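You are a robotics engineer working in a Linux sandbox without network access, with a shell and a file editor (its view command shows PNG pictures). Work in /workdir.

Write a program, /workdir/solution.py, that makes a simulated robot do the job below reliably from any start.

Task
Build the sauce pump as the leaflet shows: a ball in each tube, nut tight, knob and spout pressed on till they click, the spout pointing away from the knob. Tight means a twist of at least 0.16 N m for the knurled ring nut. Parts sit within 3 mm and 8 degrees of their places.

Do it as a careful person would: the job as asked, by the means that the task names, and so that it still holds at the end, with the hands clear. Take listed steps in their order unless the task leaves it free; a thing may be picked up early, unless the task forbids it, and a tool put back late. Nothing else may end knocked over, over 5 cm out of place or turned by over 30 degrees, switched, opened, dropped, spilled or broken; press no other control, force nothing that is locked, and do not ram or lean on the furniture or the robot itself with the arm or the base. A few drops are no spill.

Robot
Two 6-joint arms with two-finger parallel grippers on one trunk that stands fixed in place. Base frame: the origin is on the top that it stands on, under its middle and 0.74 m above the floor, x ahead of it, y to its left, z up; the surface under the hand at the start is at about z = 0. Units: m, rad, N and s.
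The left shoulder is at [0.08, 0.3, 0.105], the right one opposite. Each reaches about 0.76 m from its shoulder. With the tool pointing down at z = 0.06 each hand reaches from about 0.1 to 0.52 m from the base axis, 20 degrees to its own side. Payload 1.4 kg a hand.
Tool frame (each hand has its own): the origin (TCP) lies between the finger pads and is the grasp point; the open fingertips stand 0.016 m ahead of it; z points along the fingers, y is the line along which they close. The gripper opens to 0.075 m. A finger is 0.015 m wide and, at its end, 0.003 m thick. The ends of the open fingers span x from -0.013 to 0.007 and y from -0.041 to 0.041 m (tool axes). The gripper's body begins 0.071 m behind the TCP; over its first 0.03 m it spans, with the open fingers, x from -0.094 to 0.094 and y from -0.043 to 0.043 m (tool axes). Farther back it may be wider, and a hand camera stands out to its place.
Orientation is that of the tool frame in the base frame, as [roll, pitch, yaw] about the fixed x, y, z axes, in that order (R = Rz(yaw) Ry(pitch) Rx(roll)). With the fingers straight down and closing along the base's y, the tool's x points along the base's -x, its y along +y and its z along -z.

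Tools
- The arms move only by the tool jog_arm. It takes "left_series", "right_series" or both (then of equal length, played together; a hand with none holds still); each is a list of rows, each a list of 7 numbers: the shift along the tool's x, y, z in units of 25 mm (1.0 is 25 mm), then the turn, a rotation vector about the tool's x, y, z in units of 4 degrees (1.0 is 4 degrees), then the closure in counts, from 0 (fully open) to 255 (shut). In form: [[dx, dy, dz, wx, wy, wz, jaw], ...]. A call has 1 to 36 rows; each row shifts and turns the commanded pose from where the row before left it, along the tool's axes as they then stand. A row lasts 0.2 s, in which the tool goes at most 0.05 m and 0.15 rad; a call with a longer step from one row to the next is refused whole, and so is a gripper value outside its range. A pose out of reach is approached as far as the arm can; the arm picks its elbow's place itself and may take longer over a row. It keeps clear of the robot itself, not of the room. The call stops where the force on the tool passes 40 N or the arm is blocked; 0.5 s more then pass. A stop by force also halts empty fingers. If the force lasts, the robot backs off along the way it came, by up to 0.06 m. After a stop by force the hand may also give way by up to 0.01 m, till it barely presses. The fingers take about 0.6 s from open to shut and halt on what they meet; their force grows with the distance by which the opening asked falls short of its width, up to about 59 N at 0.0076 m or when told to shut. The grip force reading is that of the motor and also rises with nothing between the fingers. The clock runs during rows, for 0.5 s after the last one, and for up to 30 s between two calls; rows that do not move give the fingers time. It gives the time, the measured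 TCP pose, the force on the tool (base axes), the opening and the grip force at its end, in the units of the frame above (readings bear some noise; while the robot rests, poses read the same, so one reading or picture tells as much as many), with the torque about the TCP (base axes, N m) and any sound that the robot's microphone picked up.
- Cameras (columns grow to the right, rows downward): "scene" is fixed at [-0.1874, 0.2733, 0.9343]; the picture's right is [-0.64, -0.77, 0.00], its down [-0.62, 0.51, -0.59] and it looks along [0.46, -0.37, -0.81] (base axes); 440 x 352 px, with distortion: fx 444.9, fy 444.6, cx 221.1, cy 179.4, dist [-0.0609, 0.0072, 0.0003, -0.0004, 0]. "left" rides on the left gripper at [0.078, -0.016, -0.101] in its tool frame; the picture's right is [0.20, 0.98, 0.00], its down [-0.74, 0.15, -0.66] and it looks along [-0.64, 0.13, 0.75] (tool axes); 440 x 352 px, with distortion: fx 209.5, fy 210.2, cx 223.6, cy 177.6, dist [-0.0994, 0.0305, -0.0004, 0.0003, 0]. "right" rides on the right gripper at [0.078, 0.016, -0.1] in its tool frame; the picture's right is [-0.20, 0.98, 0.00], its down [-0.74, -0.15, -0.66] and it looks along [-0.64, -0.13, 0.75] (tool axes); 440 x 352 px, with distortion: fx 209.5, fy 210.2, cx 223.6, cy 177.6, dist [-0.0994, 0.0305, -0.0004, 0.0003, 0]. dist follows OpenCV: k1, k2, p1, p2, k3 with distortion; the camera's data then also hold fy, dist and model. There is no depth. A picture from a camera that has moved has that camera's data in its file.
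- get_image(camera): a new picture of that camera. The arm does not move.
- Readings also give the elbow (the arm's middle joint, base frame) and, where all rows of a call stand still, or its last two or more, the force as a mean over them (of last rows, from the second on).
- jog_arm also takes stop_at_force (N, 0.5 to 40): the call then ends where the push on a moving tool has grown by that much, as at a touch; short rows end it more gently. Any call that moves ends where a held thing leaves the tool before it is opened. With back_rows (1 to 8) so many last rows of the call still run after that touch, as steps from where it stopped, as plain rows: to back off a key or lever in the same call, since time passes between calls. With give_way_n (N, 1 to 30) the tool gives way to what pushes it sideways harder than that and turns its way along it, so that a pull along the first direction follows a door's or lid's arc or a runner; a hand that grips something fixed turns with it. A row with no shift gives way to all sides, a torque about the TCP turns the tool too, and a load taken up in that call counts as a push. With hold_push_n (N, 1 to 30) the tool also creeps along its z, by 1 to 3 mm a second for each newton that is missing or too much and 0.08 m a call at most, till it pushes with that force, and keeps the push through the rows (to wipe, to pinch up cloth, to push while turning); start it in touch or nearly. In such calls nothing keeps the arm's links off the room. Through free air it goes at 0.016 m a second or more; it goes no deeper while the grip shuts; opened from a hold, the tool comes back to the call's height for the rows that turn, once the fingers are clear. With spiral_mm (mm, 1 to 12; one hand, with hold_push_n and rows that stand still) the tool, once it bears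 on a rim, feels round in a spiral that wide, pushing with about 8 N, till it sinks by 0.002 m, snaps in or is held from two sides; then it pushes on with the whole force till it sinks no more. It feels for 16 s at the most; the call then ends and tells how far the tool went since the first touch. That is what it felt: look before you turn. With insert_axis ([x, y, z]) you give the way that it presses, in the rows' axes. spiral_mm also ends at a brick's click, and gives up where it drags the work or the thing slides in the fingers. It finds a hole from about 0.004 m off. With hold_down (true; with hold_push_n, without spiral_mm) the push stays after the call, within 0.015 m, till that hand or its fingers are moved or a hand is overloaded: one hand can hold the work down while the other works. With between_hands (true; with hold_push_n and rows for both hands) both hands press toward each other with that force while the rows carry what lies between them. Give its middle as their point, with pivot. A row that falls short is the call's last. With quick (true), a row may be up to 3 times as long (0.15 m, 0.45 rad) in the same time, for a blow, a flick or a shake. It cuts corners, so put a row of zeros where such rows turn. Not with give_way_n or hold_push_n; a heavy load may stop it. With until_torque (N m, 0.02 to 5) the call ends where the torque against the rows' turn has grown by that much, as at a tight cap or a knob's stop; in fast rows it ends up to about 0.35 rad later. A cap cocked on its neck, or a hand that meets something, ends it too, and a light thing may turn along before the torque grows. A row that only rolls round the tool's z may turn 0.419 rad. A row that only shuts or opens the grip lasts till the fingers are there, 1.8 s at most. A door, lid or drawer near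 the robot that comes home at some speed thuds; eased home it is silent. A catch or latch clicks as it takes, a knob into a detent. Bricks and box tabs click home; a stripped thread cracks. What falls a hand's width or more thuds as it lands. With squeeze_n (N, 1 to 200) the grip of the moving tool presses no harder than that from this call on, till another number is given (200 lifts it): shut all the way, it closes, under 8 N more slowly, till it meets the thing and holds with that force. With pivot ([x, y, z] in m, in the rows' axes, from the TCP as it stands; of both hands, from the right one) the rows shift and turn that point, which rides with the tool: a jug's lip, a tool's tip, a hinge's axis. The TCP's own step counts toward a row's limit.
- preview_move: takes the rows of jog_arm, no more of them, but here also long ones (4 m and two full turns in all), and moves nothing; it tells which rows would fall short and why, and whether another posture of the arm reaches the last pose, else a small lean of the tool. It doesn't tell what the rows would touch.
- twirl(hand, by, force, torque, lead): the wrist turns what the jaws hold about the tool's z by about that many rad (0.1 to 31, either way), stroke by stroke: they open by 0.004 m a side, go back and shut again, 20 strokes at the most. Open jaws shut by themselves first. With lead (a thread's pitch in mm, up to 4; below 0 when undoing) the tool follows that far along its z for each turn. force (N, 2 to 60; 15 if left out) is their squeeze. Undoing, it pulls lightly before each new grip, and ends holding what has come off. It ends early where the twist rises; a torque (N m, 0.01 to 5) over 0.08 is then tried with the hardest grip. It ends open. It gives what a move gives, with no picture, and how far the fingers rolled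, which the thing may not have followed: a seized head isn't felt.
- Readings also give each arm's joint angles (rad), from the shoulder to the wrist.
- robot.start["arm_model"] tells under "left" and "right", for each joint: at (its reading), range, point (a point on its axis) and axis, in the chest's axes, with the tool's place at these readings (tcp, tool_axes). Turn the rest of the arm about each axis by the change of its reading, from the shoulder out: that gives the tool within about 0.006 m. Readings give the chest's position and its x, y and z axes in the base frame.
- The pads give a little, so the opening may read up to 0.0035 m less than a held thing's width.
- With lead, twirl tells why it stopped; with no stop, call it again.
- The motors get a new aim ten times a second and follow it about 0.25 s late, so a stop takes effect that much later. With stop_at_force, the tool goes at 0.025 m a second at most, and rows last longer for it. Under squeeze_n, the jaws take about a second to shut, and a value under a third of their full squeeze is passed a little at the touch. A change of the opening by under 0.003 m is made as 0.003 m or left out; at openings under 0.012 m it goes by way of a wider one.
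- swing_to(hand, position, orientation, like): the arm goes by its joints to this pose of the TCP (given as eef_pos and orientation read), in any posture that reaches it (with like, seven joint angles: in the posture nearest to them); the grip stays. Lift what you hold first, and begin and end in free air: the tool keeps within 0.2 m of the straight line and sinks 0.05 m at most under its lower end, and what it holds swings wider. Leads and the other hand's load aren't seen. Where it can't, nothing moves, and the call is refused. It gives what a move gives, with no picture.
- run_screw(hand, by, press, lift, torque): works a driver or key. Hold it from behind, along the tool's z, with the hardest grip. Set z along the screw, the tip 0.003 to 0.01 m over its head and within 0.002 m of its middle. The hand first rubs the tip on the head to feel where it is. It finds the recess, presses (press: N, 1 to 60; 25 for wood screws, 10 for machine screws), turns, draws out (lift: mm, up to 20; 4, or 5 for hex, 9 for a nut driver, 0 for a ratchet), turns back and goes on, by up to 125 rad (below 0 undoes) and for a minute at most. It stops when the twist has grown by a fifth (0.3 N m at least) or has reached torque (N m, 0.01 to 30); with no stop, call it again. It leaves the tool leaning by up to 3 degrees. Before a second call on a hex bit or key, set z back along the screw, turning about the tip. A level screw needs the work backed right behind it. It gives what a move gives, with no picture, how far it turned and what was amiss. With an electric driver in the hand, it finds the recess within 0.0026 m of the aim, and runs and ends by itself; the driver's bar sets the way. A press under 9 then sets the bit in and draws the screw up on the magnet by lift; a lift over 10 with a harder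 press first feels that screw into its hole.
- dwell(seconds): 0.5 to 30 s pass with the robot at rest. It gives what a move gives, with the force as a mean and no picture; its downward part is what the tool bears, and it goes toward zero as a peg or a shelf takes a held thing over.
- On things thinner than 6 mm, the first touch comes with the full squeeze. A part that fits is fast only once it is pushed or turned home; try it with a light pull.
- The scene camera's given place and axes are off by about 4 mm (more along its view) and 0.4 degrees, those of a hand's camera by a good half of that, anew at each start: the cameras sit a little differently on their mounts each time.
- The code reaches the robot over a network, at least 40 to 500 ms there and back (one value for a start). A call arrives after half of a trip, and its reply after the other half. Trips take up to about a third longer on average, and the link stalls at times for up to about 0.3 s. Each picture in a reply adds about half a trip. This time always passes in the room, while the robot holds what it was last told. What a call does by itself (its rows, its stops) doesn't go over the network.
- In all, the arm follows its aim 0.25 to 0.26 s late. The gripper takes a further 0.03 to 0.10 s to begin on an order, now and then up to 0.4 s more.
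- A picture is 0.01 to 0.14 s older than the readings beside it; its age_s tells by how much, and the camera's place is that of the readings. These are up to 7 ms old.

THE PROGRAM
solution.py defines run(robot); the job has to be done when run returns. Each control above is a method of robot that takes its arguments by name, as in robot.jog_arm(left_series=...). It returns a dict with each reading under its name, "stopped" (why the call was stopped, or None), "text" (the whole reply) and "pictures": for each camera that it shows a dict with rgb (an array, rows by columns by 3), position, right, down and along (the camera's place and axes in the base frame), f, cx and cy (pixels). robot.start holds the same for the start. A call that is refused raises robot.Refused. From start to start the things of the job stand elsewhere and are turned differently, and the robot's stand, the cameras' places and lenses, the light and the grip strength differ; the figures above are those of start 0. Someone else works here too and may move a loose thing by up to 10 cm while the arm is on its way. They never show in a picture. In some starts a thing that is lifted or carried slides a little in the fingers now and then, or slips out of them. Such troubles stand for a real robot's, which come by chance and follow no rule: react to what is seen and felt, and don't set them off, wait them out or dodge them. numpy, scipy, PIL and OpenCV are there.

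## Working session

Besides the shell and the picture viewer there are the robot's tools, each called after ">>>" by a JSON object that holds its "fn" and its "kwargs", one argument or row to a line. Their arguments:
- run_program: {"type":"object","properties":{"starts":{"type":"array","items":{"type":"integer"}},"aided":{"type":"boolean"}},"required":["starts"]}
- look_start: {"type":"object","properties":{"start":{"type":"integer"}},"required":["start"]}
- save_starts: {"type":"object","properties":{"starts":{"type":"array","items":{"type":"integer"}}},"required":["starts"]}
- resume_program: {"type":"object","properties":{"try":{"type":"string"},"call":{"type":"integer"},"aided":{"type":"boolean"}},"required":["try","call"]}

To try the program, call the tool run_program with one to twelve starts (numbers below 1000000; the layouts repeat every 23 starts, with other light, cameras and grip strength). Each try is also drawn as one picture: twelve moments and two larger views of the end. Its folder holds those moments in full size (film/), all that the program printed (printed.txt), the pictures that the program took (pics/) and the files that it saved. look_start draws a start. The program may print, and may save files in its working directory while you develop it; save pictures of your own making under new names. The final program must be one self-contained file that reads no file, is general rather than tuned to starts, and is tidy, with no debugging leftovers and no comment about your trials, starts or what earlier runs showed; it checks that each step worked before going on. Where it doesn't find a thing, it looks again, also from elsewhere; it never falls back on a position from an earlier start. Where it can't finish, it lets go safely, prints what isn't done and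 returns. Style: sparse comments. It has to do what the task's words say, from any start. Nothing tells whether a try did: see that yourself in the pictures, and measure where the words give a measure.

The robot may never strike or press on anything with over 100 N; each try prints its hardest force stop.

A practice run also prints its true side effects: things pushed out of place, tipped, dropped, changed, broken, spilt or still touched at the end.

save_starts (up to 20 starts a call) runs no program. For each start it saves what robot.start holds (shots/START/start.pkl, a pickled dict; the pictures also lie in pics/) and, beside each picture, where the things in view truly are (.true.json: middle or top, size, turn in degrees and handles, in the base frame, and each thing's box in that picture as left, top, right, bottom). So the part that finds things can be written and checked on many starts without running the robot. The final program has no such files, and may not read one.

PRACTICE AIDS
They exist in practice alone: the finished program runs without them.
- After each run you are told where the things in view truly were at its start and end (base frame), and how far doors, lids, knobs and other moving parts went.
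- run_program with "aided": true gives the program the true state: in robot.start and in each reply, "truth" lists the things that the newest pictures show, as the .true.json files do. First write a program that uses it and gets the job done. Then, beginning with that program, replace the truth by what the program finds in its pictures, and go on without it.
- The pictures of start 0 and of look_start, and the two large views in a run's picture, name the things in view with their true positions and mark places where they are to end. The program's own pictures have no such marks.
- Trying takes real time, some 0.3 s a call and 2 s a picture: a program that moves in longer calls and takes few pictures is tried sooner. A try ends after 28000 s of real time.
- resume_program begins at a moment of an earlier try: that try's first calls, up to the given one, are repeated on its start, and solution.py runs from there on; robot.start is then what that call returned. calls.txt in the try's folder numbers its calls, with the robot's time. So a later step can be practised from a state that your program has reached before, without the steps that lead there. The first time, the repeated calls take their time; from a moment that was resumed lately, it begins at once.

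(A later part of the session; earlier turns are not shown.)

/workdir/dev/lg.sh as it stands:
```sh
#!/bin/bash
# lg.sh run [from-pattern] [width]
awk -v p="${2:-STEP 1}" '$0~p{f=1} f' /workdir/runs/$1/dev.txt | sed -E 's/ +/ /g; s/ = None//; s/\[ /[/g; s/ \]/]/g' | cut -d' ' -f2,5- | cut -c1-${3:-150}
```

View /workdir/v/a.png

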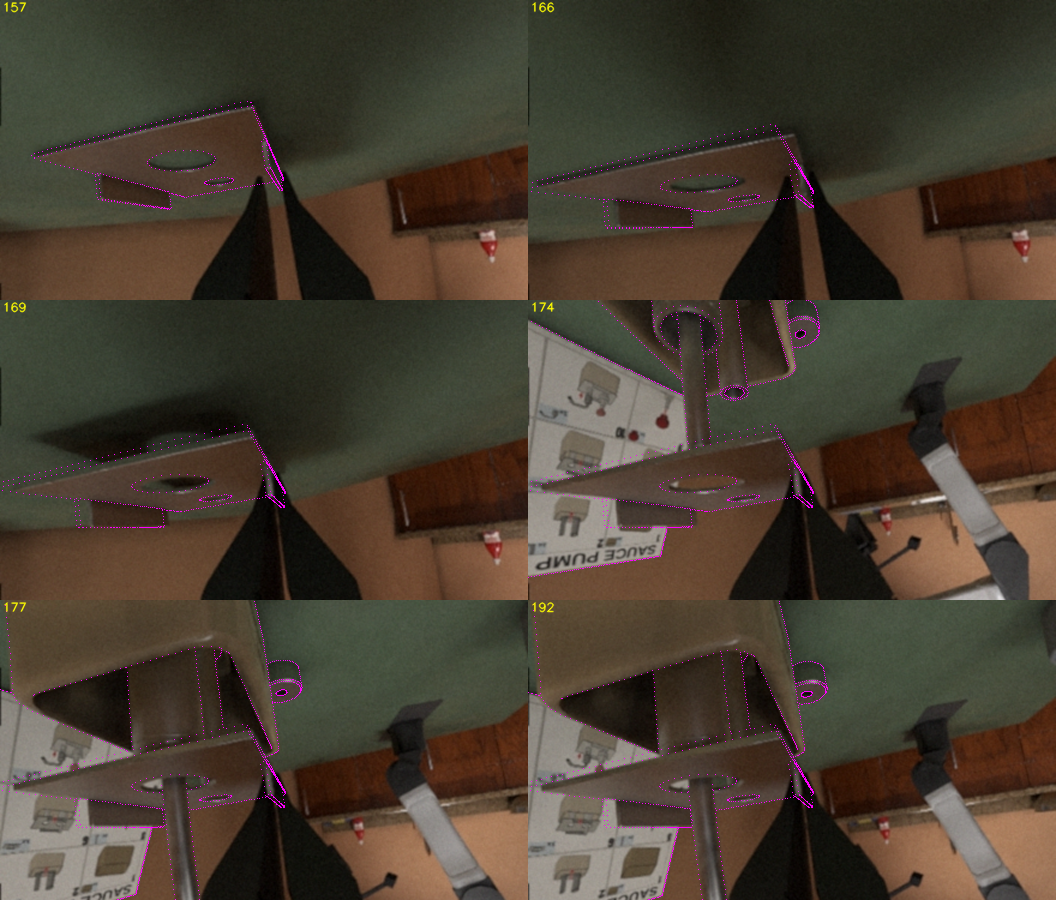

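```bash
cd /workdir; cat src/50_view.py src/60_belief.py
```

```text
# ---------------------------------------------------------------- pictures

ROWS = 250  # the gripper fills the rest of the picture
TAN = np.array([0.23, -0.09])  # how much redder and bluer than the table the board and the crock are


def pick(image, uv):
    flat = np.asarray(uv, np.float32).reshape(-1, 2)
    padded = np.resize(flat, (-(-len(flat) // 500) * 500, 2)).reshape(-1, 500, 2)
    values = cv2.remap(image, padded, None, cv2.INTER_LINEAR)
    return values.reshape(padded.size // 2, -1)[:len(flat)].reshape(*uv.shape[:-1], -1)


def doubled(n):
    """A direction without its sign."""
    return np.stack([n[..., 0] ** 2 - n[..., 1] ** 2, 2 * n[..., 0] * n[..., 1]], -1)


def chroma(rgb):
    tone = np.log(rgb.astype(np.float32) + 8)
    return tone - tone[..., 1:2] * np.float32([1, 0, 1])


def oddness(tone, light, sample):
    """In standard deviations, how far each pixel's colour is from those of the sample, under the light round it."""
    X = np.dstack([tone, light])[sample][::1 + sample.sum() // 4000]
    if len(X) < 60:
        return np.full(sample.shape, np.inf, np.float32)
    middle, S = np.median(X, 0), np.diag([0.06, 0.4, 0.06, 0.4]) ** 2
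    for _ in range(3):
        usual = X[((X - middle) @ np.linalg.inv(S) * (X - middle)).sum(1) < 9]
        middle, S = usual.mean(0), np.cov(usual.T) * 1.2 + np.diag([0.008, 0.07, 0.008, 0.02]) ** 2
    shade, slope = np.minimum(light - middle[3], 0.3), S[3, :3] / S[3, 3]
    S, slope[1] = S[:3, :3] - np.outer(slope, S[3, :3]), 1
    off = np.float32(tone - middle[:3] - shade[..., None] * slope)
    return np.sqrt(np.einsum("ijk,ijk->ij", off @ np.float32(np.linalg.inv(S)), off) / (1 + 3 * shade ** 2))


class View:
    """A picture of a hand camera. T is the camera's pose: x right, y down, z ahead."""

    def __init__(self, picture, arm, others):
        self.rgb = np.array(picture["rgb"][:ROWS], np.uint8)
        self.f = np.array([picture["f"], picture.get("fy", picture["f"])])
        self.c = np.array([picture["cx"], picture["cy"]])
        self.k = np.asarray(picture.get("dist", np.zeros(5)), float)
        self.arm, self.q, self.way, self.others = arm, arm.q, arm.way, others
        self.T = arm.tool() @ arm.eye()
        self.fingers = arm.fingers()
        self.matte = np.zeros(self.rgb.shape[:2], np.uint8)
        self.mask_fingers()

    def part_from_ground(self, table, board):
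        """Sets the matte: how surely each pixel shows neither the table nor the board."""
        tone = chroma(cv2.GaussianBlur(self.rgb, (0, 0), 0.8))
        light, hue = np.log(cv2.medianBlur(self.rgb[..., 1].copy(), 45) + np.float32(8)), (tone - table)[..., ::2]
        whole, slab, top = masks = np.zeros((3, *self.free.shape), np.uint8)
        height = BOARD.points[:, 2]
        for mask, part in zip(masks, (height < 1, height < 0.0101, abs(height - 0.01) < 1e-4)):
            self.cover(mask, put(inv(self.T) @ board, BOARD.points[part]), 1)
        whole, slab = (cv2.dilate(mask, np.ones((5, 5))) > 0 for mask in (whole, slab))
        top = cv2.erode(top, np.ones((5, 5))) > 0
        odd = np.where(top, np.inf, oddness(tone, light, self.free & ~whole & (size(hue) < 0.1)))
        if whole.any():
            wood = oddness(tone, light, self.free & top & (size(hue - TAN) < 0.15))
            mixed = size(hue - np.clip(hue @ TAN / (TAN @ TAN), 0, 1.3)[..., None] * TAN) / 0.025
            odd = np.min([odd, np.where(whole, wood, np.inf), np.where(slab & ~top, mixed, np.inf)], 0)
        self.matte = np.uint8(np.clip((odd - 2.5) / 3, 0, 1) * 255)

    def mask_fingers(self, rim=7):
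        taken = np.ones(self.rgb.shape[:2], np.uint8)
        taken[3:-2, 4:-3] = 0
        for shape, T in self.fingers:
            self.cover(taken, put(inv(self.arm.eye()) @ T, shape.P), rim, 1.4)
        self.free = taken == 0

    def cover(self, mask, P, rim, beyond=3.0):
        """Marks the hull of the points P, given in the camera's frame."""
        uv = self.lens(P[P[:, 2] > 0.01])
        uv = uv[(abs(uv - self.c) < beyond * self.c).all(1)]
        if len(uv):
            hull = cv2.convexHull(np.round(uv).astype(np.int32))
            cv2.fillConvexPoly(mask, hull, 1)
            cv2.polylines(mask, [hull], True, 1, rim)

    @functools.lru_cache(8)
    def slopes(self, layer):
        """Gradients and grain of a layer: the picture as it is ("fine"), without thin lines ("coarse"), or its matte."""
        rgb = cv2.medianBlur(self.rgb, 5) if layer == "coarse" else self.rgb
        tone = np.dstack([self.matte / np.float32(900)] * 3) if layer == "matte" else np.log(rgb.astype(np.float32) + 25)
        tone = cv2.GaussianBlur(tone, (0, 0), 1.2 if layer == "matte" else 0.7)
        gx, gy = (cv2.Sobel(tone, -1, *d, scale=0.125) for d in ((1, 0), (0, 1)))
        return gx, gy, 3 * float(np.sqrt(np.percentile((gx * gx + gy * gy)[::3, ::3].sum(2), 35))) + 0.009

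    def edge_field(self, layer="fine"):
        """Direction and clearness of the edge at each pixel."""
        gx, gy, grain = self.slopes(layer)
        xx, yy, xy = (np.einsum("ijk,ijk->ij", a, b) for a, b in ((gx, gx), (gy, gy), (gx, gy)))
        return np.dstack([xx - yy, 2 * xy]) * (self.free / (xx + yy + grain ** 2))[..., None]

    def lens(self, Q):
        (k1, k2, p1, p2, _), (fx, fy), (cx, cy) = self.k.tolist(), self.f.tolist(), self.c.tolist()
        depth = np.maximum(Q[..., 2], 1e-3)
        x, y = Q[..., 0] / depth, Q[..., 1] / depth
        r2 = np.minimum(x * x + y * y, 4)
        bulge = 1 + (k1 + k2 * r2) * r2 + 2 * (p2 * x + p1 * y)
        return np.stack([(x * bulge + p2 * r2) * fx + cx, (y * bulge + p1 * r2) * fy + cy], -1)

    def rays(self, uv):
        matrix = np.array([[self.f[0], 0, self.c[0]], [0, self.f[1], self.c[1]], [0, 0, 1]])
        x = cv2.undistortPoints(np.array(uv, float)[:, None], matrix, self.k)[:, 0]
        return np.c_[x, np.ones(len(x))] @ self.T[:3, :3].T

    def project(self, P):
        return self.lens((P - self.T[:3, 3]) @ self.T[:3, :3])

    def sees(self, uv):
        h, w = self.free.shape
        return self.free[np.clip(uv[..., 1] + 0.5, 0, h - 1).astype(int), np.clip(uv[..., 0] + 0.5, 0, w - 1).astype(int)]

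    def hidden(self, P, others):
        hidden = np.zeros(len(P), bool)
        for shape, T in others:
            back = inv(T)
            hidden[~hidden] = shape.hides(put(back, self.T[:3, 3]), put(back, P[~hidden]))
        return hidden

    def visible_edges(self, shape, T, others):
        i = shape.edges(put(inv(T), self.T[:3, 3]))
        return i[~self.hidden(put(T, shape.P[i]), others + self.others)]

    def trace(self, shape, T, i):
        """For the edge points i: pixels, normals, lengths in pixels, and how a nudge moves them along the normals."""
        P = put(T, shape.P[i])
        uv = self.project(P)
        slope = (self.project(P[:, None] + np.eye(3) * 1e-5) - uv[:, None]) / 1e-5
        along = ((shape.tangent[i] @ T[:3, :3].T)[..., None] * slope).sum(1)
        n = unit(along[:, ::-1] * [-1, 1])
        g = (slope * n[:, None]).sum(2)
        return uv, n, np.minimum(size(along) * shape.length[i], 4), np.c_[g, np.cross(P - T[:3, 3], g)]

    def seek(self, uv, n, reach):
        """Along each normal, the offset of the likeliest edge and how clear that is."""
        s = np.arange(-reach - 0.5, reach + 0.6, 0.5)
        spots = (uv[:, None] + s[None, :, None] * n[:, None]).astype(np.float32)
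        gx, gy, grain = self.slopes("fine")
        gx, gy = (cv2.remap(g, spots, None, cv2.INTER_CUBIC) for g in (gx, gy))
        across = ((gx * n[:, 0, None, None] + gy * n[:, 1, None, None]) ** 2).sum(2)
        along = (gx * gx + gy * gy).sum(2) - across
        e = np.sqrt(across)
        peak = (e[:, 1:-1] >= e[:, :-2]) & (e[:, 1:-1] > e[:, 2:]) & self.sees(spots[:, 1:-1])
        clear = (np.maximum(across - 3 * along, 0) / (across + grain ** 2))[:, 1:-1] * peak
        i, j = np.arange(len(uv)), (clear * e[:, 1:-1] ** 0.3 * np.exp(-(s[1:-1] / reach) ** 2)).argmax(1)
        a, b, c = e[i, j], e[i, j + 1], e[i, j + 2]
        return s[j + 1] + 0.25 * np.clip((a - c) / np.minimum(a - 2 * b + c, -1e-9), -1, 1), clear[i, j]

    def blob(self, uv, n, seen):
        """As seek does, for a small round thing that mirrors the table and so has no clear outline."""
        start = centre = (uv.min(0) + uv.max(0)) / 2
        radius = size(uv - centre).mean()
        disc = grid(*[np.linspace(-1.8, 1.8, 19)] * 2)
        for _ in range(4):
            spots = centre + disc * radius
            shown = self.sees(spots)
            matte = pick(self.matte, spots)[:, 0] / 255 * shown
            weight = matte * np.clip(1.4 - size(disc), 0, 0.5)
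            centre = centre + radius * weight @ disc / (weight.sum() + 1)
        clear = matte[size(disc) < 0.65].mean() - 0.7 * matte[size(disc) > 1.45].mean()
        return n[seen] @ (centre - start), 0.7 * max(clear, 0) * shown[size(disc) < 1].mean() ** 3

    def evidence(self, shape, T, i, reach):
        """Linear equations for the nudge that fits the edge points i: slopes, offsets, weights, length in view."""
        uv, n, length, J = self.trace(shape, T, i)
        seen = self.sees(uv)
        if not seen.any():
            return J[seen], length[seen], length[seen], 0.0
        if shape.layer == "matte":
            offset, clear = self.blob(uv, n, seen)
        else:
            offset, clear = self.seek(uv[seen], n[seen], reach)
        return J[seen], offset, clear * length[seen], length[seen].sum()


def search(items, edges, S):
    """The nudges, within their covariance S, that lay the items' edge points best on the pictures' edges."""
    picked, metric, total = [], np.zeros_like(S), 1e-9
    for k, ((view, shape, T, _), i) in enumerate(zip(items, edges)):
        uv, n, length, J = view.trace(shape, T, i)
        seen = length * view.sees(uv)
        metric[6 * k:6 * k + 6, 6 * k:6 * k + 6] = J.T @ (J * seen[:, None])
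        total += seen.sum()
        picked.append((shape.P[i], doubled(n), length * (abs(uv - view.c) < view.c + 30).all(1)))
    values, axes = np.linalg.eigh(S)
    root = axes * np.sqrt(np.maximum(values, 0))
    values, axes = np.linalg.eigh(root.T @ metric @ root / total)
    pixels, root = np.sqrt(values[values > 0.3]), root @ axes[:, values > 0.3]
    blur = size(pixels)
    if blur < 1.6:
        return np.zeros((len(items), 6)), blur
    share = 260 / sum(length.sum() for _, _, length in picked)
    chosen = [RANDOM.random(len(length)) < length * share for _, _, length in picked]
    coarse = blur > 4 and any(shape.radius > 0.2 for _, shape, _, _ in items)
    sources = [(view, "coarse" if coarse else shape.layer) for view, shape, _, _ in items]
    fields = {source: source[0].edge_field(source[1]) for source in set(sources)}
    z = RANDOM.normal(0, 1.25, (3000 if blur > 8 else 800, len(pixels)))
    for sigma, keep in ((6, 60), (4, 40), (2.5, 25), (1.6, 12), (1.0, 1)):
        if sigma > 0.75 * blur + 0.5:
            continue
        blurred = {source: cv2.GaussianBlur(field, (0, 0), sigma) for source, field in fields.items()}
        x, score = (z @ root.T).reshape(len(z), -1, 6), np.zeros(len(z))
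        for k, ((view, _, T, _), (P, want, length), i) in enumerate(zip(items, picked, chosen)):
            if i.any():
                uv = view.lens(put(inv(view.T) @ nudge(T, x[:, k]), P[i]))
                weight = np.maximum(length[i], 1 / share)[:, None] / total
                score += (pick(blurred[sources[k]], uv) * want[i] * weight).sum((1, 2)) * max(sigma, 1.5)
        best = z[np.argsort(0.006 * (z * z).sum(1) - score)[:keep]]
        step = np.minimum(0.5 * sigma / pixels, 0.4)
        z = np.vstack([best, best[RANDOM.integers(keep, size=500)] + RANDOM.normal(0, step, (500, len(step)))])
    return (root @ z[0]).reshape(-1, 6), blur


def fit(items, S):
    """Fits items (view, shape, pose, what may hide it) whose nudges have the joint covariance S.

    Returns for each its nudge, information matrix and vector, the share of its outline found, that outline's length
    in pixels, and lastly how many pixels the search had to span.
    """
    n = len(items)
    edges = [view.visible_edges(shape, T, others) for view, shape, T, others in items]
    x, blur = search(items, edges, S)
    H, g, traced = np.zeros((n, 6, 6)), np.zeros((n, 6)), np.zeros((n, 6))
    levers = [lever(-T[:3, :3] @ shape.middle) for _, shape, T, _ in items]
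    flaws = np.array([G @ np.diag(np.repeat([0.0003, 0.003], 3) ** 2) @ G.T for G in levers])
    for reach in (3, 2.5, 2, 1.5, 1.5) if blur > 0.8 else (2, 1.5, 1.5):
        rows = []
        for k, (view, shape, T, others) in enumerate(items):
            if size((x[k] - traced[k]) * np.repeat([1, 0.04], 3)) > 0.003:
                edges[k], traced[k] = view.visible_edges(shape, nudge(T, x[k]), others), x[k]
            J, offset, weight, length = view.evidence(shape, nudge(T, x[k]), edges[k], reach)
            rows.append((J, offset + J @ x[k], weight, length))
        for _ in range(4):
            for k, (J, offset, weight, _) in enumerate(rows):
                w = 0.6 * weight / (1 + ((J @ x[k] - offset) * 2.5 / reach) ** 2) ** 2
                H[k], g[k] = J.T @ (J * w[:, None]), J.T @ (w * offset)
            damp = np.linalg.inv(np.eye(6) + H @ flaws)
            H, g = damp @ H, (damp @ g[..., None])[..., 0]
            x = (S @ np.linalg.solve(np.eye(6 * n) + block_diag(*H) @ S, g.ravel())).reshape(n, 6)
    found = np.array([(weight * np.exp(-(J @ y - offset) ** 2)).sum() for y, (J, offset, weight, _) in zip(x, rows)])
    length = np.array([row[3] for row in rows])
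    return x, H, g, found / np.maximum(length, 1), length, blur


# ---------------------------------------------------------------- what is known

def doubt(T, spans, point=None):
    """The covariance of a nudge of T, from spans along and about the axes through a point."""
    G = np.eye(6) if point is None else lever(T[:3, 3] - point)
    return G @ np.diag(np.square(spans)) @ G.T


def resting(across, turn=0.0):
    return [across, across, 0.0002, 0.002, 0.002, turn]


class Belief:
    """A Kalman filter over the errors of both arms and the poses of all things."""

    def __init__(self, robot):
        self.robot, self.things = robot, []
        self.arms = [Arm(robot, "left"), Arm(robot, "right")]
        self.slots = {arm: np.arange(len(DOUBT)) + k * len(DOUBT) for k, arm in enumerate(self.arms)}
        self.P = np.diag(np.tile(DOUBT, 2) ** 2)
        for arm in self.arms:
            self.update(self.arm_slopes(arm)[0][:3], np.eye(3) / 0.005 ** 2, np.zeros(3))
        self.unlearned = self.P.copy()

    def other(self, arm):
        return self.arms[arm is self.arms[0]]

    def add(self, kind, T, spans):
        thing = Thing(kind, T)
        self.slots[thing] = np.arange(6) + len(self.P)
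        self.P = np.pad(self.P, (0, 6))
        self.things.append(thing)
        self.reset(thing, T, spans)
        return thing

    def reset(self, thing, T, spans, point=None):
        i = self.slots[thing]
        thing.T, self.P[i], self.P[:, i] = T, 0, 0
        self.P[np.ix_(i, i)] = doubt(T, spans, point)

    def loosen(self, things, spans, point=None):
        """Allows for the things having moved as one."""
        point = things[0].T[:3, 3] if point is None else point
        i = np.concatenate([self.slots[t] for t in things])
        G = np.vstack([lever(t.T[:3, 3] - point) for t in things])
        self.P[np.ix_(i, i)] += G @ np.diag(np.square(spans)) @ G.T

    def age(self, arm):
        """The errors that go with an arm's posture fade as it moves."""
        for name, far in (("drift", size(arm.travelled) / 0.8), ("slack", arm.travelled / 0.006)):
            i, keep = self.slots[arm][SLOT[name]], np.exp(-far) * np.ones(6)
            arm.errors[SLOT[name]] *= keep
            self.P[i] *= keep[:, None]
            self.P[:, i] *= keep
            self.P[i, i] += (1 - keep ** 2) * DOUBT[SLOT[name]] ** 2
        arm.travelled = np.zeros(6)

    def arm_slopes(self, arm):
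        """How the state nudges an arm's tool and its camera."""
        errors = arm.errors + np.vstack([np.zeros(len(DOUBT)), np.eye(len(DOUBT)) * 1e-5])
        tool = arm.tool(errors)
        slopes = np.zeros((2, 6, len(self.P)))
        for A, T in zip(slopes, (tool, tool @ arm.eye(errors))):
            A[:, self.slots[arm]] = gap(T[0], T[1:]).T / 1e-5
        return slopes

    def slopes(self, thing):
        A = np.zeros((6, len(self.P)))
        if thing.hand is None:
            A[:, self.slots[thing]] = np.eye(6)
            return A
        R = thing.hand.tool()[:3, :3]
        A[:, self.slots[thing]] = np.kron(np.eye(2), R)
        return A + lever(R @ thing.T[:3, 3]) @ self.arm_slopes(thing.hand)[0]

    def update(self, A, H, g):
        cross = self.P @ A.T
        gain = cross @ np.linalg.inv(np.eye(len(A)) + H @ A @ cross)
        self.P -= gain @ H @ cross.T
        self.P = (self.P + self.P.T) / 2
        x = gain @ g
        for arm in self.arms:
            arm.errors += x[self.slots[arm]]
        for thing in self.things:
            thing.T = nudge(thing.T, x[self.slots[thing]])

    def photograph(self, arm):
        picture = self.robot.get_image(camera=arm.name)["pictures"][arm.name]
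        arm.now_at(joints(arm.side, seen_pose(picture) @ inv(arm.mount)))
        for each in self.arms:
            self.age(each)
        return View(picture, arm, self.other(arm).solids())

    def unlearn(self):
        self.P = np.pad(self.unlearned, (0, len(self.P) - len(self.unlearned)))
        for arm in self.arms:
            arm.errors = np.zeros(len(DOUBT))
            if arm.usable:
                self.sight_fingers(arm.first_view)

    def sight_fingers(self, view):
        """Finds from the fingers' outlines how the camera sits on its mount."""
        arm, camera = view.arm, view.T
        pair = Shape([put(shift(y=T[1, 3] * 1000), rings) for rings, (_, T) in zip(FINGER_RINGS, view.fingers)])
        pair.sharp[:] = False
        view.T, view.free, others, view.others = arm.eye(), np.ones_like(view.free), view.others, []
        view.free[ROWS - 16:] = False
        A = np.zeros((6, len(self.P)))
        A[:, self.slots[arm][SLOT["mount"]]] = -lever(-view.T[:3, 3])
        _, H, g, support, _, _ = fit([(view, pair, np.eye(4), [])], A @ self.P @ A.T)
        if support[0] > 0.3:
            self.update(A, H[0], g[0])
        view.T, view.others = camera, others
        view.mask_fingers()

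    def observe(self, view, things):
        """Measures things in the arm's present view. Tells which are there and which are plainly not."""
        arm, solids = view.arm, {t: (t.kind.shape, t.where()) for t in self.things}
        view.T, view.found = arm.tool() @ arm.eye(), 0.0
        things = [t for t in things if view.sees(view.project(put(t.where(), t.kind.hull))).mean() > 0.1
                  and size(t.where()[:3, 3] - view.T[:3, 3]) < 0.25 + 12 * t.kind.shape.radius]
        if not things:
            return {}
        camera = self.arm_slopes(arm)[1]
        A = np.array([self.slopes(t) - lever(t.where()[:3, 3] - view.T[:3, 3]) @ camera for t in things])
        items = [(view, *solids[t], [solids[other] for other in solids if other is not t]) for t in things]
        _, H, g, support, length, blur = fit(items, np.vstack(A) @ self.P @ np.vstack(A).T)
        good = (support > [t.kind.least for t in things]) & (length > 20)
        if blur > 5 and (support * length)[good].sum() < 0.35 * length.sum() + 7 * blur:
            good[:] = False
        if good.any():
            self.update(np.vstack(A[good]), block_diag(*H[good]), g[good].ravel())
            view.T, view.found = arm.tool() @ arm.eye(), (support ** 2 * length)[good].sum()
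        verdicts = {}
        for thing, ok, share, shown in zip(things, good, support, length):
            far = size(put(thing.where(), thing.kind.shape.middle) - view.T[:3, 3])
            plain = shown > min(650 * thing.kind.shape.radius / far, 200) and far < 0.28 + 2 * thing.kind.shape.radius
            if ok or (plain and share < 0.5 * thing.kind.least):
                verdicts[thing] = bool(ok)
        return verdicts

    def review(self, views):
        """Measures all things in earlier views. Returns those that showed."""
        shown = set()
        for view in views:
            arm = view.arm
            now = arm.q, arm.way
            arm.now_at(view.q)
            arm.way = view.way
            self.age(arm)
            shown |= {thing for thing, there in self.observe(view, self.things).items() if there}
            arm.now_at(now[0])
            arm.way = now[1]
        return shown

    def calibrate(self, views):
        """Fits the arms and the standing things anew to the views, in several orders, and keeps the best outcome."""
        outcomes, poses = [], [t.T for t in self.things]
        shown = np.array([sum(v.sees(v.project(put(t.T, t.kind.hull))).mean() for t in self.things) for v in views])
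        for attempt in range(4):
            self.unlearn()
            for thing, T in zip(self.things, poses):
                self.reset(thing, T, resting(0.02, 0.07 * (not thing.kind.lathed)))
            order = [views[i] for i in np.argsort(-shown * RANDOM.uniform(1 - 0.3 * attempt, 1, len(views)))]
            self.review(order)
            self.review([view for view in order if not view.found] + order[:4])
            outcomes.append((sum(v.found for v in views), self.P, [a.errors for a in self.arms], [t.T for t in self.things]))
        _, self.P, errors, poses = max(outcomes, key=lambda outcome: outcome[0])
        for arm, each in zip(self.arms, errors):
            arm.errors = each
        for thing, T in zip(self.things, poses):
            thing.T = T
        self.review(views)
```

```bash
cd /workdir; grep truth runs/016_start1/dev.txt | tail -7 | cut -c18-; ls runs/016_start1; tail -5 runs/016_start1/printed.txt; dev/lg.sh 016_start5 "STEP 3" 170 | head -75
```

```text
  truth crock [0.19, -0.102] [0.0, 0.11] y50 t0 | body [0.19, -0.102] [0.008, 0.138] y-129 t0
  truth crock [0.19, -0.102] [0.0, 0.11] y50 t0 | body [0.19, -0.102] [0.008, 0.138] y-129 t0 | ball [0.21, -0.078] [0.02, 0.041] y70 t64
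  truth crock [0.19, -0.102] [0.0, 0.11] y50 t0 | body [0.19, -0.102] [0.008, 0.138] y-129 t0 | ball [0.21, -0.078] [0.02, 0.041] y70 t64
  truth crock [0.19, -0.102] [0.0, 0.11] y50 t0 | body [0.19, -0.102] [0.008, 0.138] y-129 t0 | ball [0.21, -0.078] [0.02, 0.041] y73 t65 | spring [0.21, -0.078] [0.04, 0.09] y-129 t0
  truth crock [0.19, -0.102] [0.0, 0.11] y50 t0 | body [0.19, -0.102] [0.008, 0.138] y-129 t0 | ball [0.21, -0.078] [0.02, 0.041] y72 t64 | spring [0.209, -0.078] [0.04, 0.09] y-129 t0 | plunger [0.209, -0.078] [0.09, 0.205] y-63 t0
  truth crock [0.19, -0.102] [0.0, 0.11] y50 t0 | body [0.19, -0.102] [0.008, 0.138] y-129 t0 | spring [0.209, -0.078] [0.04, 0.09] y-129 t0 | plunger [0.209, -0.078] [0.09, 0.205] y-63 t0 | lid [0.191, -0.103] [0.11, 0.128] y-128 t0
  truth crock [0.19, -0.102] [0.0, 0.11] y50 t0 | body [0.19, -0.103] [0.008, 0.138] y-129 t0 | spring [0.209, -0.078] [0.04, 0.09] y-129 t0 | plunger [0.209, -0.078] [0.09, 0.205] y-63 t0 | lid [0.191, -0.104] [0.11, 0.128] y-129 t0 | nut [0.209, -0.078] [0.131, 0.155] y-143 t0
calls.txt
dev.txt
film
film.png
log.pkl
pics
printed.txt
shots.pkl
solution.py
state0.pkl
state1.pkl
state2.pkl
state3.pkl
state4.pkl
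state5.pkl
state6.pkl
state7.pkl
state8.pkl
cpu 60 calls 233
107 ==== STEP 3 second_ball
107 plan ball seat = (right T[-1.7 -3. 17.6]l172y-120 . 0.033 seat 14) T[-1.7 -3. 17.6]l172y-120
107 > pick right ball T[-1.7 -3. 17.6]l172y-120 . 0.033
109 look right ball = True boar+57 coll+52 spou+37 ball+66/1.0mm
112 reach T[318.8 -504. 39.5]l173y130 0.002 miss [-0.7 0.6 -1.2] bias [-4. -3. -13. 6. -0. -3.]
113 look right ball = True boar+50 coll+52 spou+39 ball+40/0.4mm
117 reach T[320.7 -506.4 17.8]l173y130 0.001 miss [1.1 0.3 -1.2] bias [-2. 2. -6. 4. -2. -1.]
118 look right ball = False coll+54 spou+32 ball-9/0.1mm
118 !! pick the ball has moved
118 TROUBLE the ball has moved
119 > locate ball . (. 0.130)
119 best_guess ball . ball (. 0.130) = (0.334 0.508 T[384.4 -420.6 7.7]l0y-53 0)
119 plan ball seat = (right T[2.6 -4.5 18.]l165y-60 . 0.033 seat 10) T[2.6 -4.5 18.]l165y-60
119 > pick right ball T[2.6 -4.5 18.]l165y-60 . 0.033
121 look right ball = True boar+49 croc+43 coll+79 coll+79 ball+36/3.4mm
125 reach T[380.6 -433.8 49.]l165y-113 0.002 miss [-2.3 1. 0.2] bias [-3. 2. -7. 1. -2. -2.]
126 look right ball = True boar+52 croc+40 coll+44 coll+44 ball+26/0.3mm
130 reach T[383. -428.5 27.9]l165y-113 0.001 miss [0.5 0.2 -1.5] bias [-2. 6. 0. 3. -16. -5.]
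131 look right ball = False boar+55 croc+44 coll+77 ball-5/0.0mm
131 !! pick the ball has moved
131 TROUBLE the ball has moved
132 > locate ball . (. 0.130)
132 best_guess ball . ball (. 0.130) = (0.000 0.000 None 0.000)
134 look right boar+77 knob+51 coll+67 coll+67 ball-11
134 best_guess ball . ball (. 0.130) = (0.000 0.000 None 0.000)
136 look right boar+73 knob+62 body+32 coll+65 coll+65
136 best_guess ball . ball (. 0.130) = (0.051 0.359 T[457. -435.3 7.5]l0y71 0)
138 look right boar+80 coll+64 spou+30 ball-8
138 best_guess ball . ball (. 0.130) = (0.530 0.625 T[321.7 -509. -0.4]l0y-14 0)
138 plan ball seat = (right T[-3. 1.7 17.6]l172y150 . 0.033 seat 20) T[-3. 1.7 17.6]l172y150
138 > pick right ball T[-3. 1.7 17.6]l172y150 . 0.033
140 look right ball = True boar+58 coll+55 ball+63/1.3mm
144 reach T[318.3 -504.4 39.5]l173y136 0.002 miss [-2.7 3.5 0.4] bias [-4. 3. -14. 4. 1. -5.]
145 look right ball boar+56 coll+54 
149 reach T[318.3 -504.4 39.5]l173y136 0.002 miss [-1. 1.5 -0.9] bias [-0. 2. -12. 10. -0. -0.]
150 look right ball = True boar+57 coll+57 ball+31/0.4mm
153 reach T[318.5 -504.5 39.6]l173y136 0.002 miss [0.3 -0.8 -0.8] bias [-1. 1. -9. 7. -2. -5.]
154 look right ball = True boar+57 coll+57 ball+41/0.4mm
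155 reach T[320.8 -506.7 17.9]l173y136 0.001 miss [-0.4 -0.9 -0.9] bias [-1. 1. -9. 7. -2. -5.]
156 look right ball = False boar+54 coll+46 spou+26 ball-8/0.1mm
156 !! pick the ball has moved
156 TROUBLE the ball has moved
157 > locate ball . (. 0.130)
157 best_guess ball . ball (. 0.130) = (0.292 0.533 T[385.7 -422.2 5.1]l0y-54 0)
157 plan ball seat = (right T[0.9 -3.4 17.6]l172y-75 . 0.020 seat 11) T[0.9 -3.4 17.6]l172y-75
157 > pick right ball T[0.9 -3.4 17.6]l172y-75 . 0.020
159 look right ball = True boar+53 croc+50 knob+55 coll+73 coll+73 ball+42/1.1mm
161 reach T[380.7 -427.6 49.4]l172y-129 0.002 miss [-0.8 -0.3 -0.5] bias [-5. 1. -10. 7. -1. -4.]
162 look right ball = False boar+46 croc+53 knob+65 coll+68 coll+68 ball-11/0.1mm
162 !! pick the ball has moved
162 TROUBLE the ball has moved
162 <run_path>.Trouble: the ball has moved
```

```bash
cd /workdir; cat src/70_room.py; cat dev/log.py
```

```text
# ---------------------------------------------------------------- moving about

POLE = np.array([[0, 0, 0.01, 0.062], [0, 0, 0.05, 0.045]]
                + [[0.015 - 0.3 * z, 0, z, 0.028] for z in np.arange(0.08, 0.66, 0.03)])
TALLEST = 0.135


class Room(Belief):
    """Plans moves that keep clear of the things, the furniture and the robot."""

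    def all_of(self, kind):
        return [t for t in self.things if t.kind is kind]

    def before_wall(self, P):
        """How far the points are in front of the leaflet's prop, behind which nothing is known."""
        room = np.ones(P.shape[:-1])
        for leaflet in self.all_of(LEAFLET):
            room = 0.09 - (P - leaflet.T[:3, 3]) @ leaflet.T[:3, 1]
        return room

    def ground(self, P):
        height = np.zeros(P.shape[:-1])
        for board in self.all_of(BOARD):
            height += 0.01 * (abs((P - board.T[:3, 3]) @ board.T[:3, :2]) < [0.127, 0.072]).all(-1)
        return height

    def obstacles(self, arm, skip=(), parked=False):
        """A function that gives the clearance of the arm and its load at rows of joint readings."""
        points = [put(t.T, t.kind.points) for t in self.things if t.hand is None and t not in skip]
        tree = cKDTree(np.vstack(points + [[[0, 0, -1]]]), balanced_tree=False)
        other = self.other(arm)
        robot = [POLE] + [[[0.06, 0.3 * a.side, z, 0.05] for z in (0.02, 0.06)] for a in self.arms]
        if not (parked and other.usable):
            centres, radii, fingers = other.balls(other.q, other.width)
            robot.append(np.c_[centres, np.maximum(radii, 0.01)][np.r_[:fingers:9, fingers:len(radii)]])
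        robot = np.vstack(robot)
        robot_tree = cKDTree(robot[:, :3])

        def clearance(q, opening=None, load=None, floor=0.0, tips=0.0):
            """floor: a height to stay above. tips: how much nearer to the ground the fingers may come."""
            centres, radii, fingers = arm.balls(q, max(arm.width, arm.opening()) if opening is None else opening)
            is_finger = np.arange(len(radii)) < fingers
            radii = radii + 0.004 * ~is_finger
            shoulder = size(centres[:, -7:] - centres[:, [-18]]).min(1) - 0.08
            height = centres[..., 2] - np.maximum(self.ground(centres) - tips * is_finger, np.c_[floor] - tips)
            if load is not None:
                carried = put(arm.frames(q)[3], load)
                centres, radii = np.concatenate([carried, centres], 1), np.r_[np.full(len(load), 0.002), radii]
                height = np.c_[carried[..., 2] - 0.5 * np.c_[floor], height]
            room = np.minimum(tree.query(centres, distance_upper_bound=0.08)[0], self.before_wall(centres))
            far, i = robot_tree.query(centres[:, :-7], 2, distance_upper_bound=0.13)
            far = (far - np.r_[robot[:, 3], 0][i]).min(2) - 0.008
            room[:, :-7] = np.minimum(room[:, :-7], np.minimum(far, height[:, :-7]))
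            return np.minimum((room - radii).min(1), shoulder)

        return clearance

    def route(self, arm, goal, margin=0.018):
        """The corners of a short free way through random postures. Away from its ends it stays above all parts."""
        clearance, load = self.obstacles(arm), arm.load()
        nodes = ends = np.array([arm.goal, goal])
        at_ends, end_points = clearance(ends, load=load) - 0.002, arm.frames(ends)[3][:, :3, 3]
        lowest = put(arm.frames(ends)[3], np.zeros((1, 3)) if load is None else load)[..., 2].min(1)

        def free(q):
            need = np.minimum((at_ends + 0.15 * size((q[:, None] - ends) * SWEEP)).min(1), margin)
            away = size((arm.frames(q)[3][:, None, :3, 3] - end_points)[..., :2])
            floor = np.clip((lowest - 0.1 + 1.2 * away).min(1), 0, TALLEST - 0.01)
            reachable = leeway(q) > min(0.02, leeway(ends).min() - 0.01)
            return (clearance(q, load=load, floor=floor) >= need) & reachable

        tested = {}
        for stray in (0, 0.12, 0.25, 0.45, 0.8):
            mix = np.clip(RANDOM.uniform(-0.3, 1.3, (90, 1)), 0, 1)
            q = ends[0] + mix * (ends[1] - ends[0]) + stray * RANDOM.normal([0, -0.9, 0, 0, 0, 0], 0.7, (90, 6))
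            if not stray:
                q = (ends[:, None] - np.outer([0.12, 0.25, 0.4], [0, 1, 0, -0.2, 0, 0])).reshape(-1, 6)
            nodes = np.vstack([nodes, q[free(q)][:35]])
            cost = size((nodes[:, None] - nodes) * SWEEP) + 0.03
            for (a, b), ok in tested.items():
                cost[a, b] = cost[b, a] = cost[a, b] * ok
            for _ in range(70):
                before, way = dijkstra(cost, indices=0, return_predecessors=True)[1], [1]
                if before[1] < 0:
                    break
                while way[0]:
                    way.insert(0, before[way[0]])
                for a, b in zip(way, way[1:]):
                    if (a, b) not in tested:
                        tested[a, b] = free(np.linspace(nodes[a], nodes[b], int(cost[a, b] / 0.012) + 2)).all()
                    if not tested[a, b]:
                        cost[a, b] = cost[b, a] = 0
                        break
                else:
                    return nodes[way]
        raise Trouble(f"the {arm.name} arm finds no free way")

    def travel(self, arm, goal, settle=False):
        if not arm.aim_known:
            arm.synchronise()
        corners, path = self.route(arm, goal), []
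        speed = 1.0 if arm.held is None else 0.7
        for a, b in zip(corners, corners[1:]):
            rows = int(max(size((b - a) * SWEEP) / 0.05, size(b - a) / 0.15) / speed) + 1
            t = np.linspace(0, 1, rows + 2)[1:]
            path.append(a + np.outer(t - np.sin(2 * np.pi * t) / 14, b - a))
        arm.parked, arm.bias = False, arm.bias / 2
        arm.trail = []
        try:
            arm.drive(np.vstack(path), settle=settle)
        finally:
            arm.trail = [arm.goal[None]]

    def park(self, arm):
        if arm.usable and not arm.parked:
            q = np.array([self.stance(arm, heading) for heading in (-0.4, 0, 0.4, 0.8)])
            self.travel(arm, q[self.first_clear(arm, q, 0.03) or 0])
            arm.parked = True

    def outlooks(self, arm, targets, near, far, n=1500):
        """Random joint readings that put one of the targets into the clear part of the picture, and the cameras."""
        targets = targets[RANDOM.integers(len(targets), size=n)]
        heading = np.arctan2(targets[:, 1] - 0.3 * arm.side, targets[:, 0] - 0.06)
        a = RANDOM.uniform([-0.7, 1.6, -1, -2], [0.7, 3.3, 1, 2], (n, 4)).T
        camera = about(2, heading + a[0]) @ about(1, a[1]) @ about(0, a[2]) @ about(2, a[3]) @ arm.eye()
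        spot = unit(RANDOM.uniform([-0.3, -0.6, 1], [0.3, -0.35, 1], (n, 3))) * RANDOM.uniform(near, far, (n, 1))
        camera[:, :3, 3] = targets - (camera[:, :3, :3] @ spot[..., None])[..., 0]
        q = arm.solve(camera @ inv(arm.eye()), exact=False)
        good = leeway(q) > 0.06
        return q[good], camera[good]

    def first_clear(self, arm, q, margin, floor=0.0):
        """The index of the first of the joint readings that has this margin, with the other arm parked."""
        clearance = self.obstacles(arm, parked=True)
        for first in range(0, min(len(q), 200), 20):
            good = np.flatnonzero(clearance(q[first:first + 20], load=arm.load(), floor=floor) > margin)
            if len(good):
                return first + good[0]
        return None

    def stance(self, arm, heading, tilt=0.45, reach=0.2, height=0.25):
        """A posture with the hand drawn in over the arm's foot; a positive heading is toward the middle."""
        T = shift(0.06, 0.3 * arm.side) @ about(2, -arm.side * heading) @ shift(reach, 0, height) @ about(1, np.pi - tilt)
        return joints(arm.side, T)



import pickle as _pk, time as _time, traceback as _tb, os as _os
np.set_printoptions(precision=3,suppress=True,linewidth=200)
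class Logged:
    def __init__(s,robot):
        s.r=robot; s.start=robot.start; s.Refused=robot.Refused; s.f=open('log.pkl','wb'); s.n=0; s.t=0; s.truth={}; s.put('start',{},robot.start)
    def put(s,n,a,r):
        s.t=r.get('time',s.t)
        if r.get('pictures') and r.get('truth') is not None: s.last=r['truth']
        r=dict(r); r['pictures']={k:{**p,'rgb':cv2.imencode('.png',np.asarray(p['rgb'],np.uint8)[:(400 if k=='scene' else ROWS)])[1]} for k,p in (r.get('pictures') or {}).items()}
        _pk.dump((n,a,r),s.f); s.f.flush()
    def __getattr__(s,n):
        def f(**a):
            r=getattr(s.r,n)(**a); s.n+=1; s.put(n,a,r); return r
        return f
KINDS={'sauce crock':CROCK,'pump body':BODY,'plunger':PLUNGER,'pump lid':LID,'knurled ring nut':NUT,'portion collar':COLLAR,'pump knob':KNOB,'valve ball':BALL,'parts board':BOARD,'leaflet':LEAFLET,'pump spring':SPRING,'pump spout':SPOUT}
def tpose(o): return shift(*o['centre'][:2],o['foot_top_z'][0])@about(2,np.radians(o['yaw']))
def _named():
    D={k:v for k,v in globals().items() if isinstance(v,(type,Kind,Shape))}
    for k,v in list(D.items()):
        if isinstance(v,Kind):
            D[k+'.shape']=v.shape
            for i,h in enumerate(v.holds): D[f'{k}.h{i}']=h
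    for k in ('FINGERS','STOUT_FINGERS'):
        for i,h in enumerate(globals()[k]): D[f'{k}{i}']=h
    return D
def dump(job,path):
    ids={id(v):k for k,v in _named().items() if not(isinstance(v,type) and v.__module__!=Kind.__module__)};ids[id(job.robot)]='robot'
    class P(_pk.Pickler):
        def persistent_id(s,o): return ids.get(id(o))
    views,job.views=job.views,job.views[-2:]
    with open(path,'wb') as f: P(f).dump(job)
    job.views=views
def undump(path,robot):
    D=_named();D['robot']=robot
    class U(_pk.Unpickler):
        def persistent_load(s,k): return D[k]
    return U(open(path,'rb')).load()
```

```bash
cd /workdir/dev; export OMP_NUM_THREADS=1 OPENBLAS_NUM_THREADS=1; python sh.py 016_start5 109 113 118 121 126 131 -x1.2; grep -n "truth" ../runs/016_start5/dev.txt | cut -c1-250
```

```text
56:  44  140.2  40.9  truth crock [0.354, -0.182] [0.0, 0.11] y-60 t0
87:  81  228.6  45.2  truth crock [0.354, -0.182] [0.0, 0.11] y-60 t0 | body [0.353, -0.181] [0.008, 0.138] y120 t0
110: 107  283.4  46.8  truth crock [0.354, -0.182] [0.0, 0.11] y-60 t0 | body [0.353, -0.18] [0.008, 0.138] y120 t0
```

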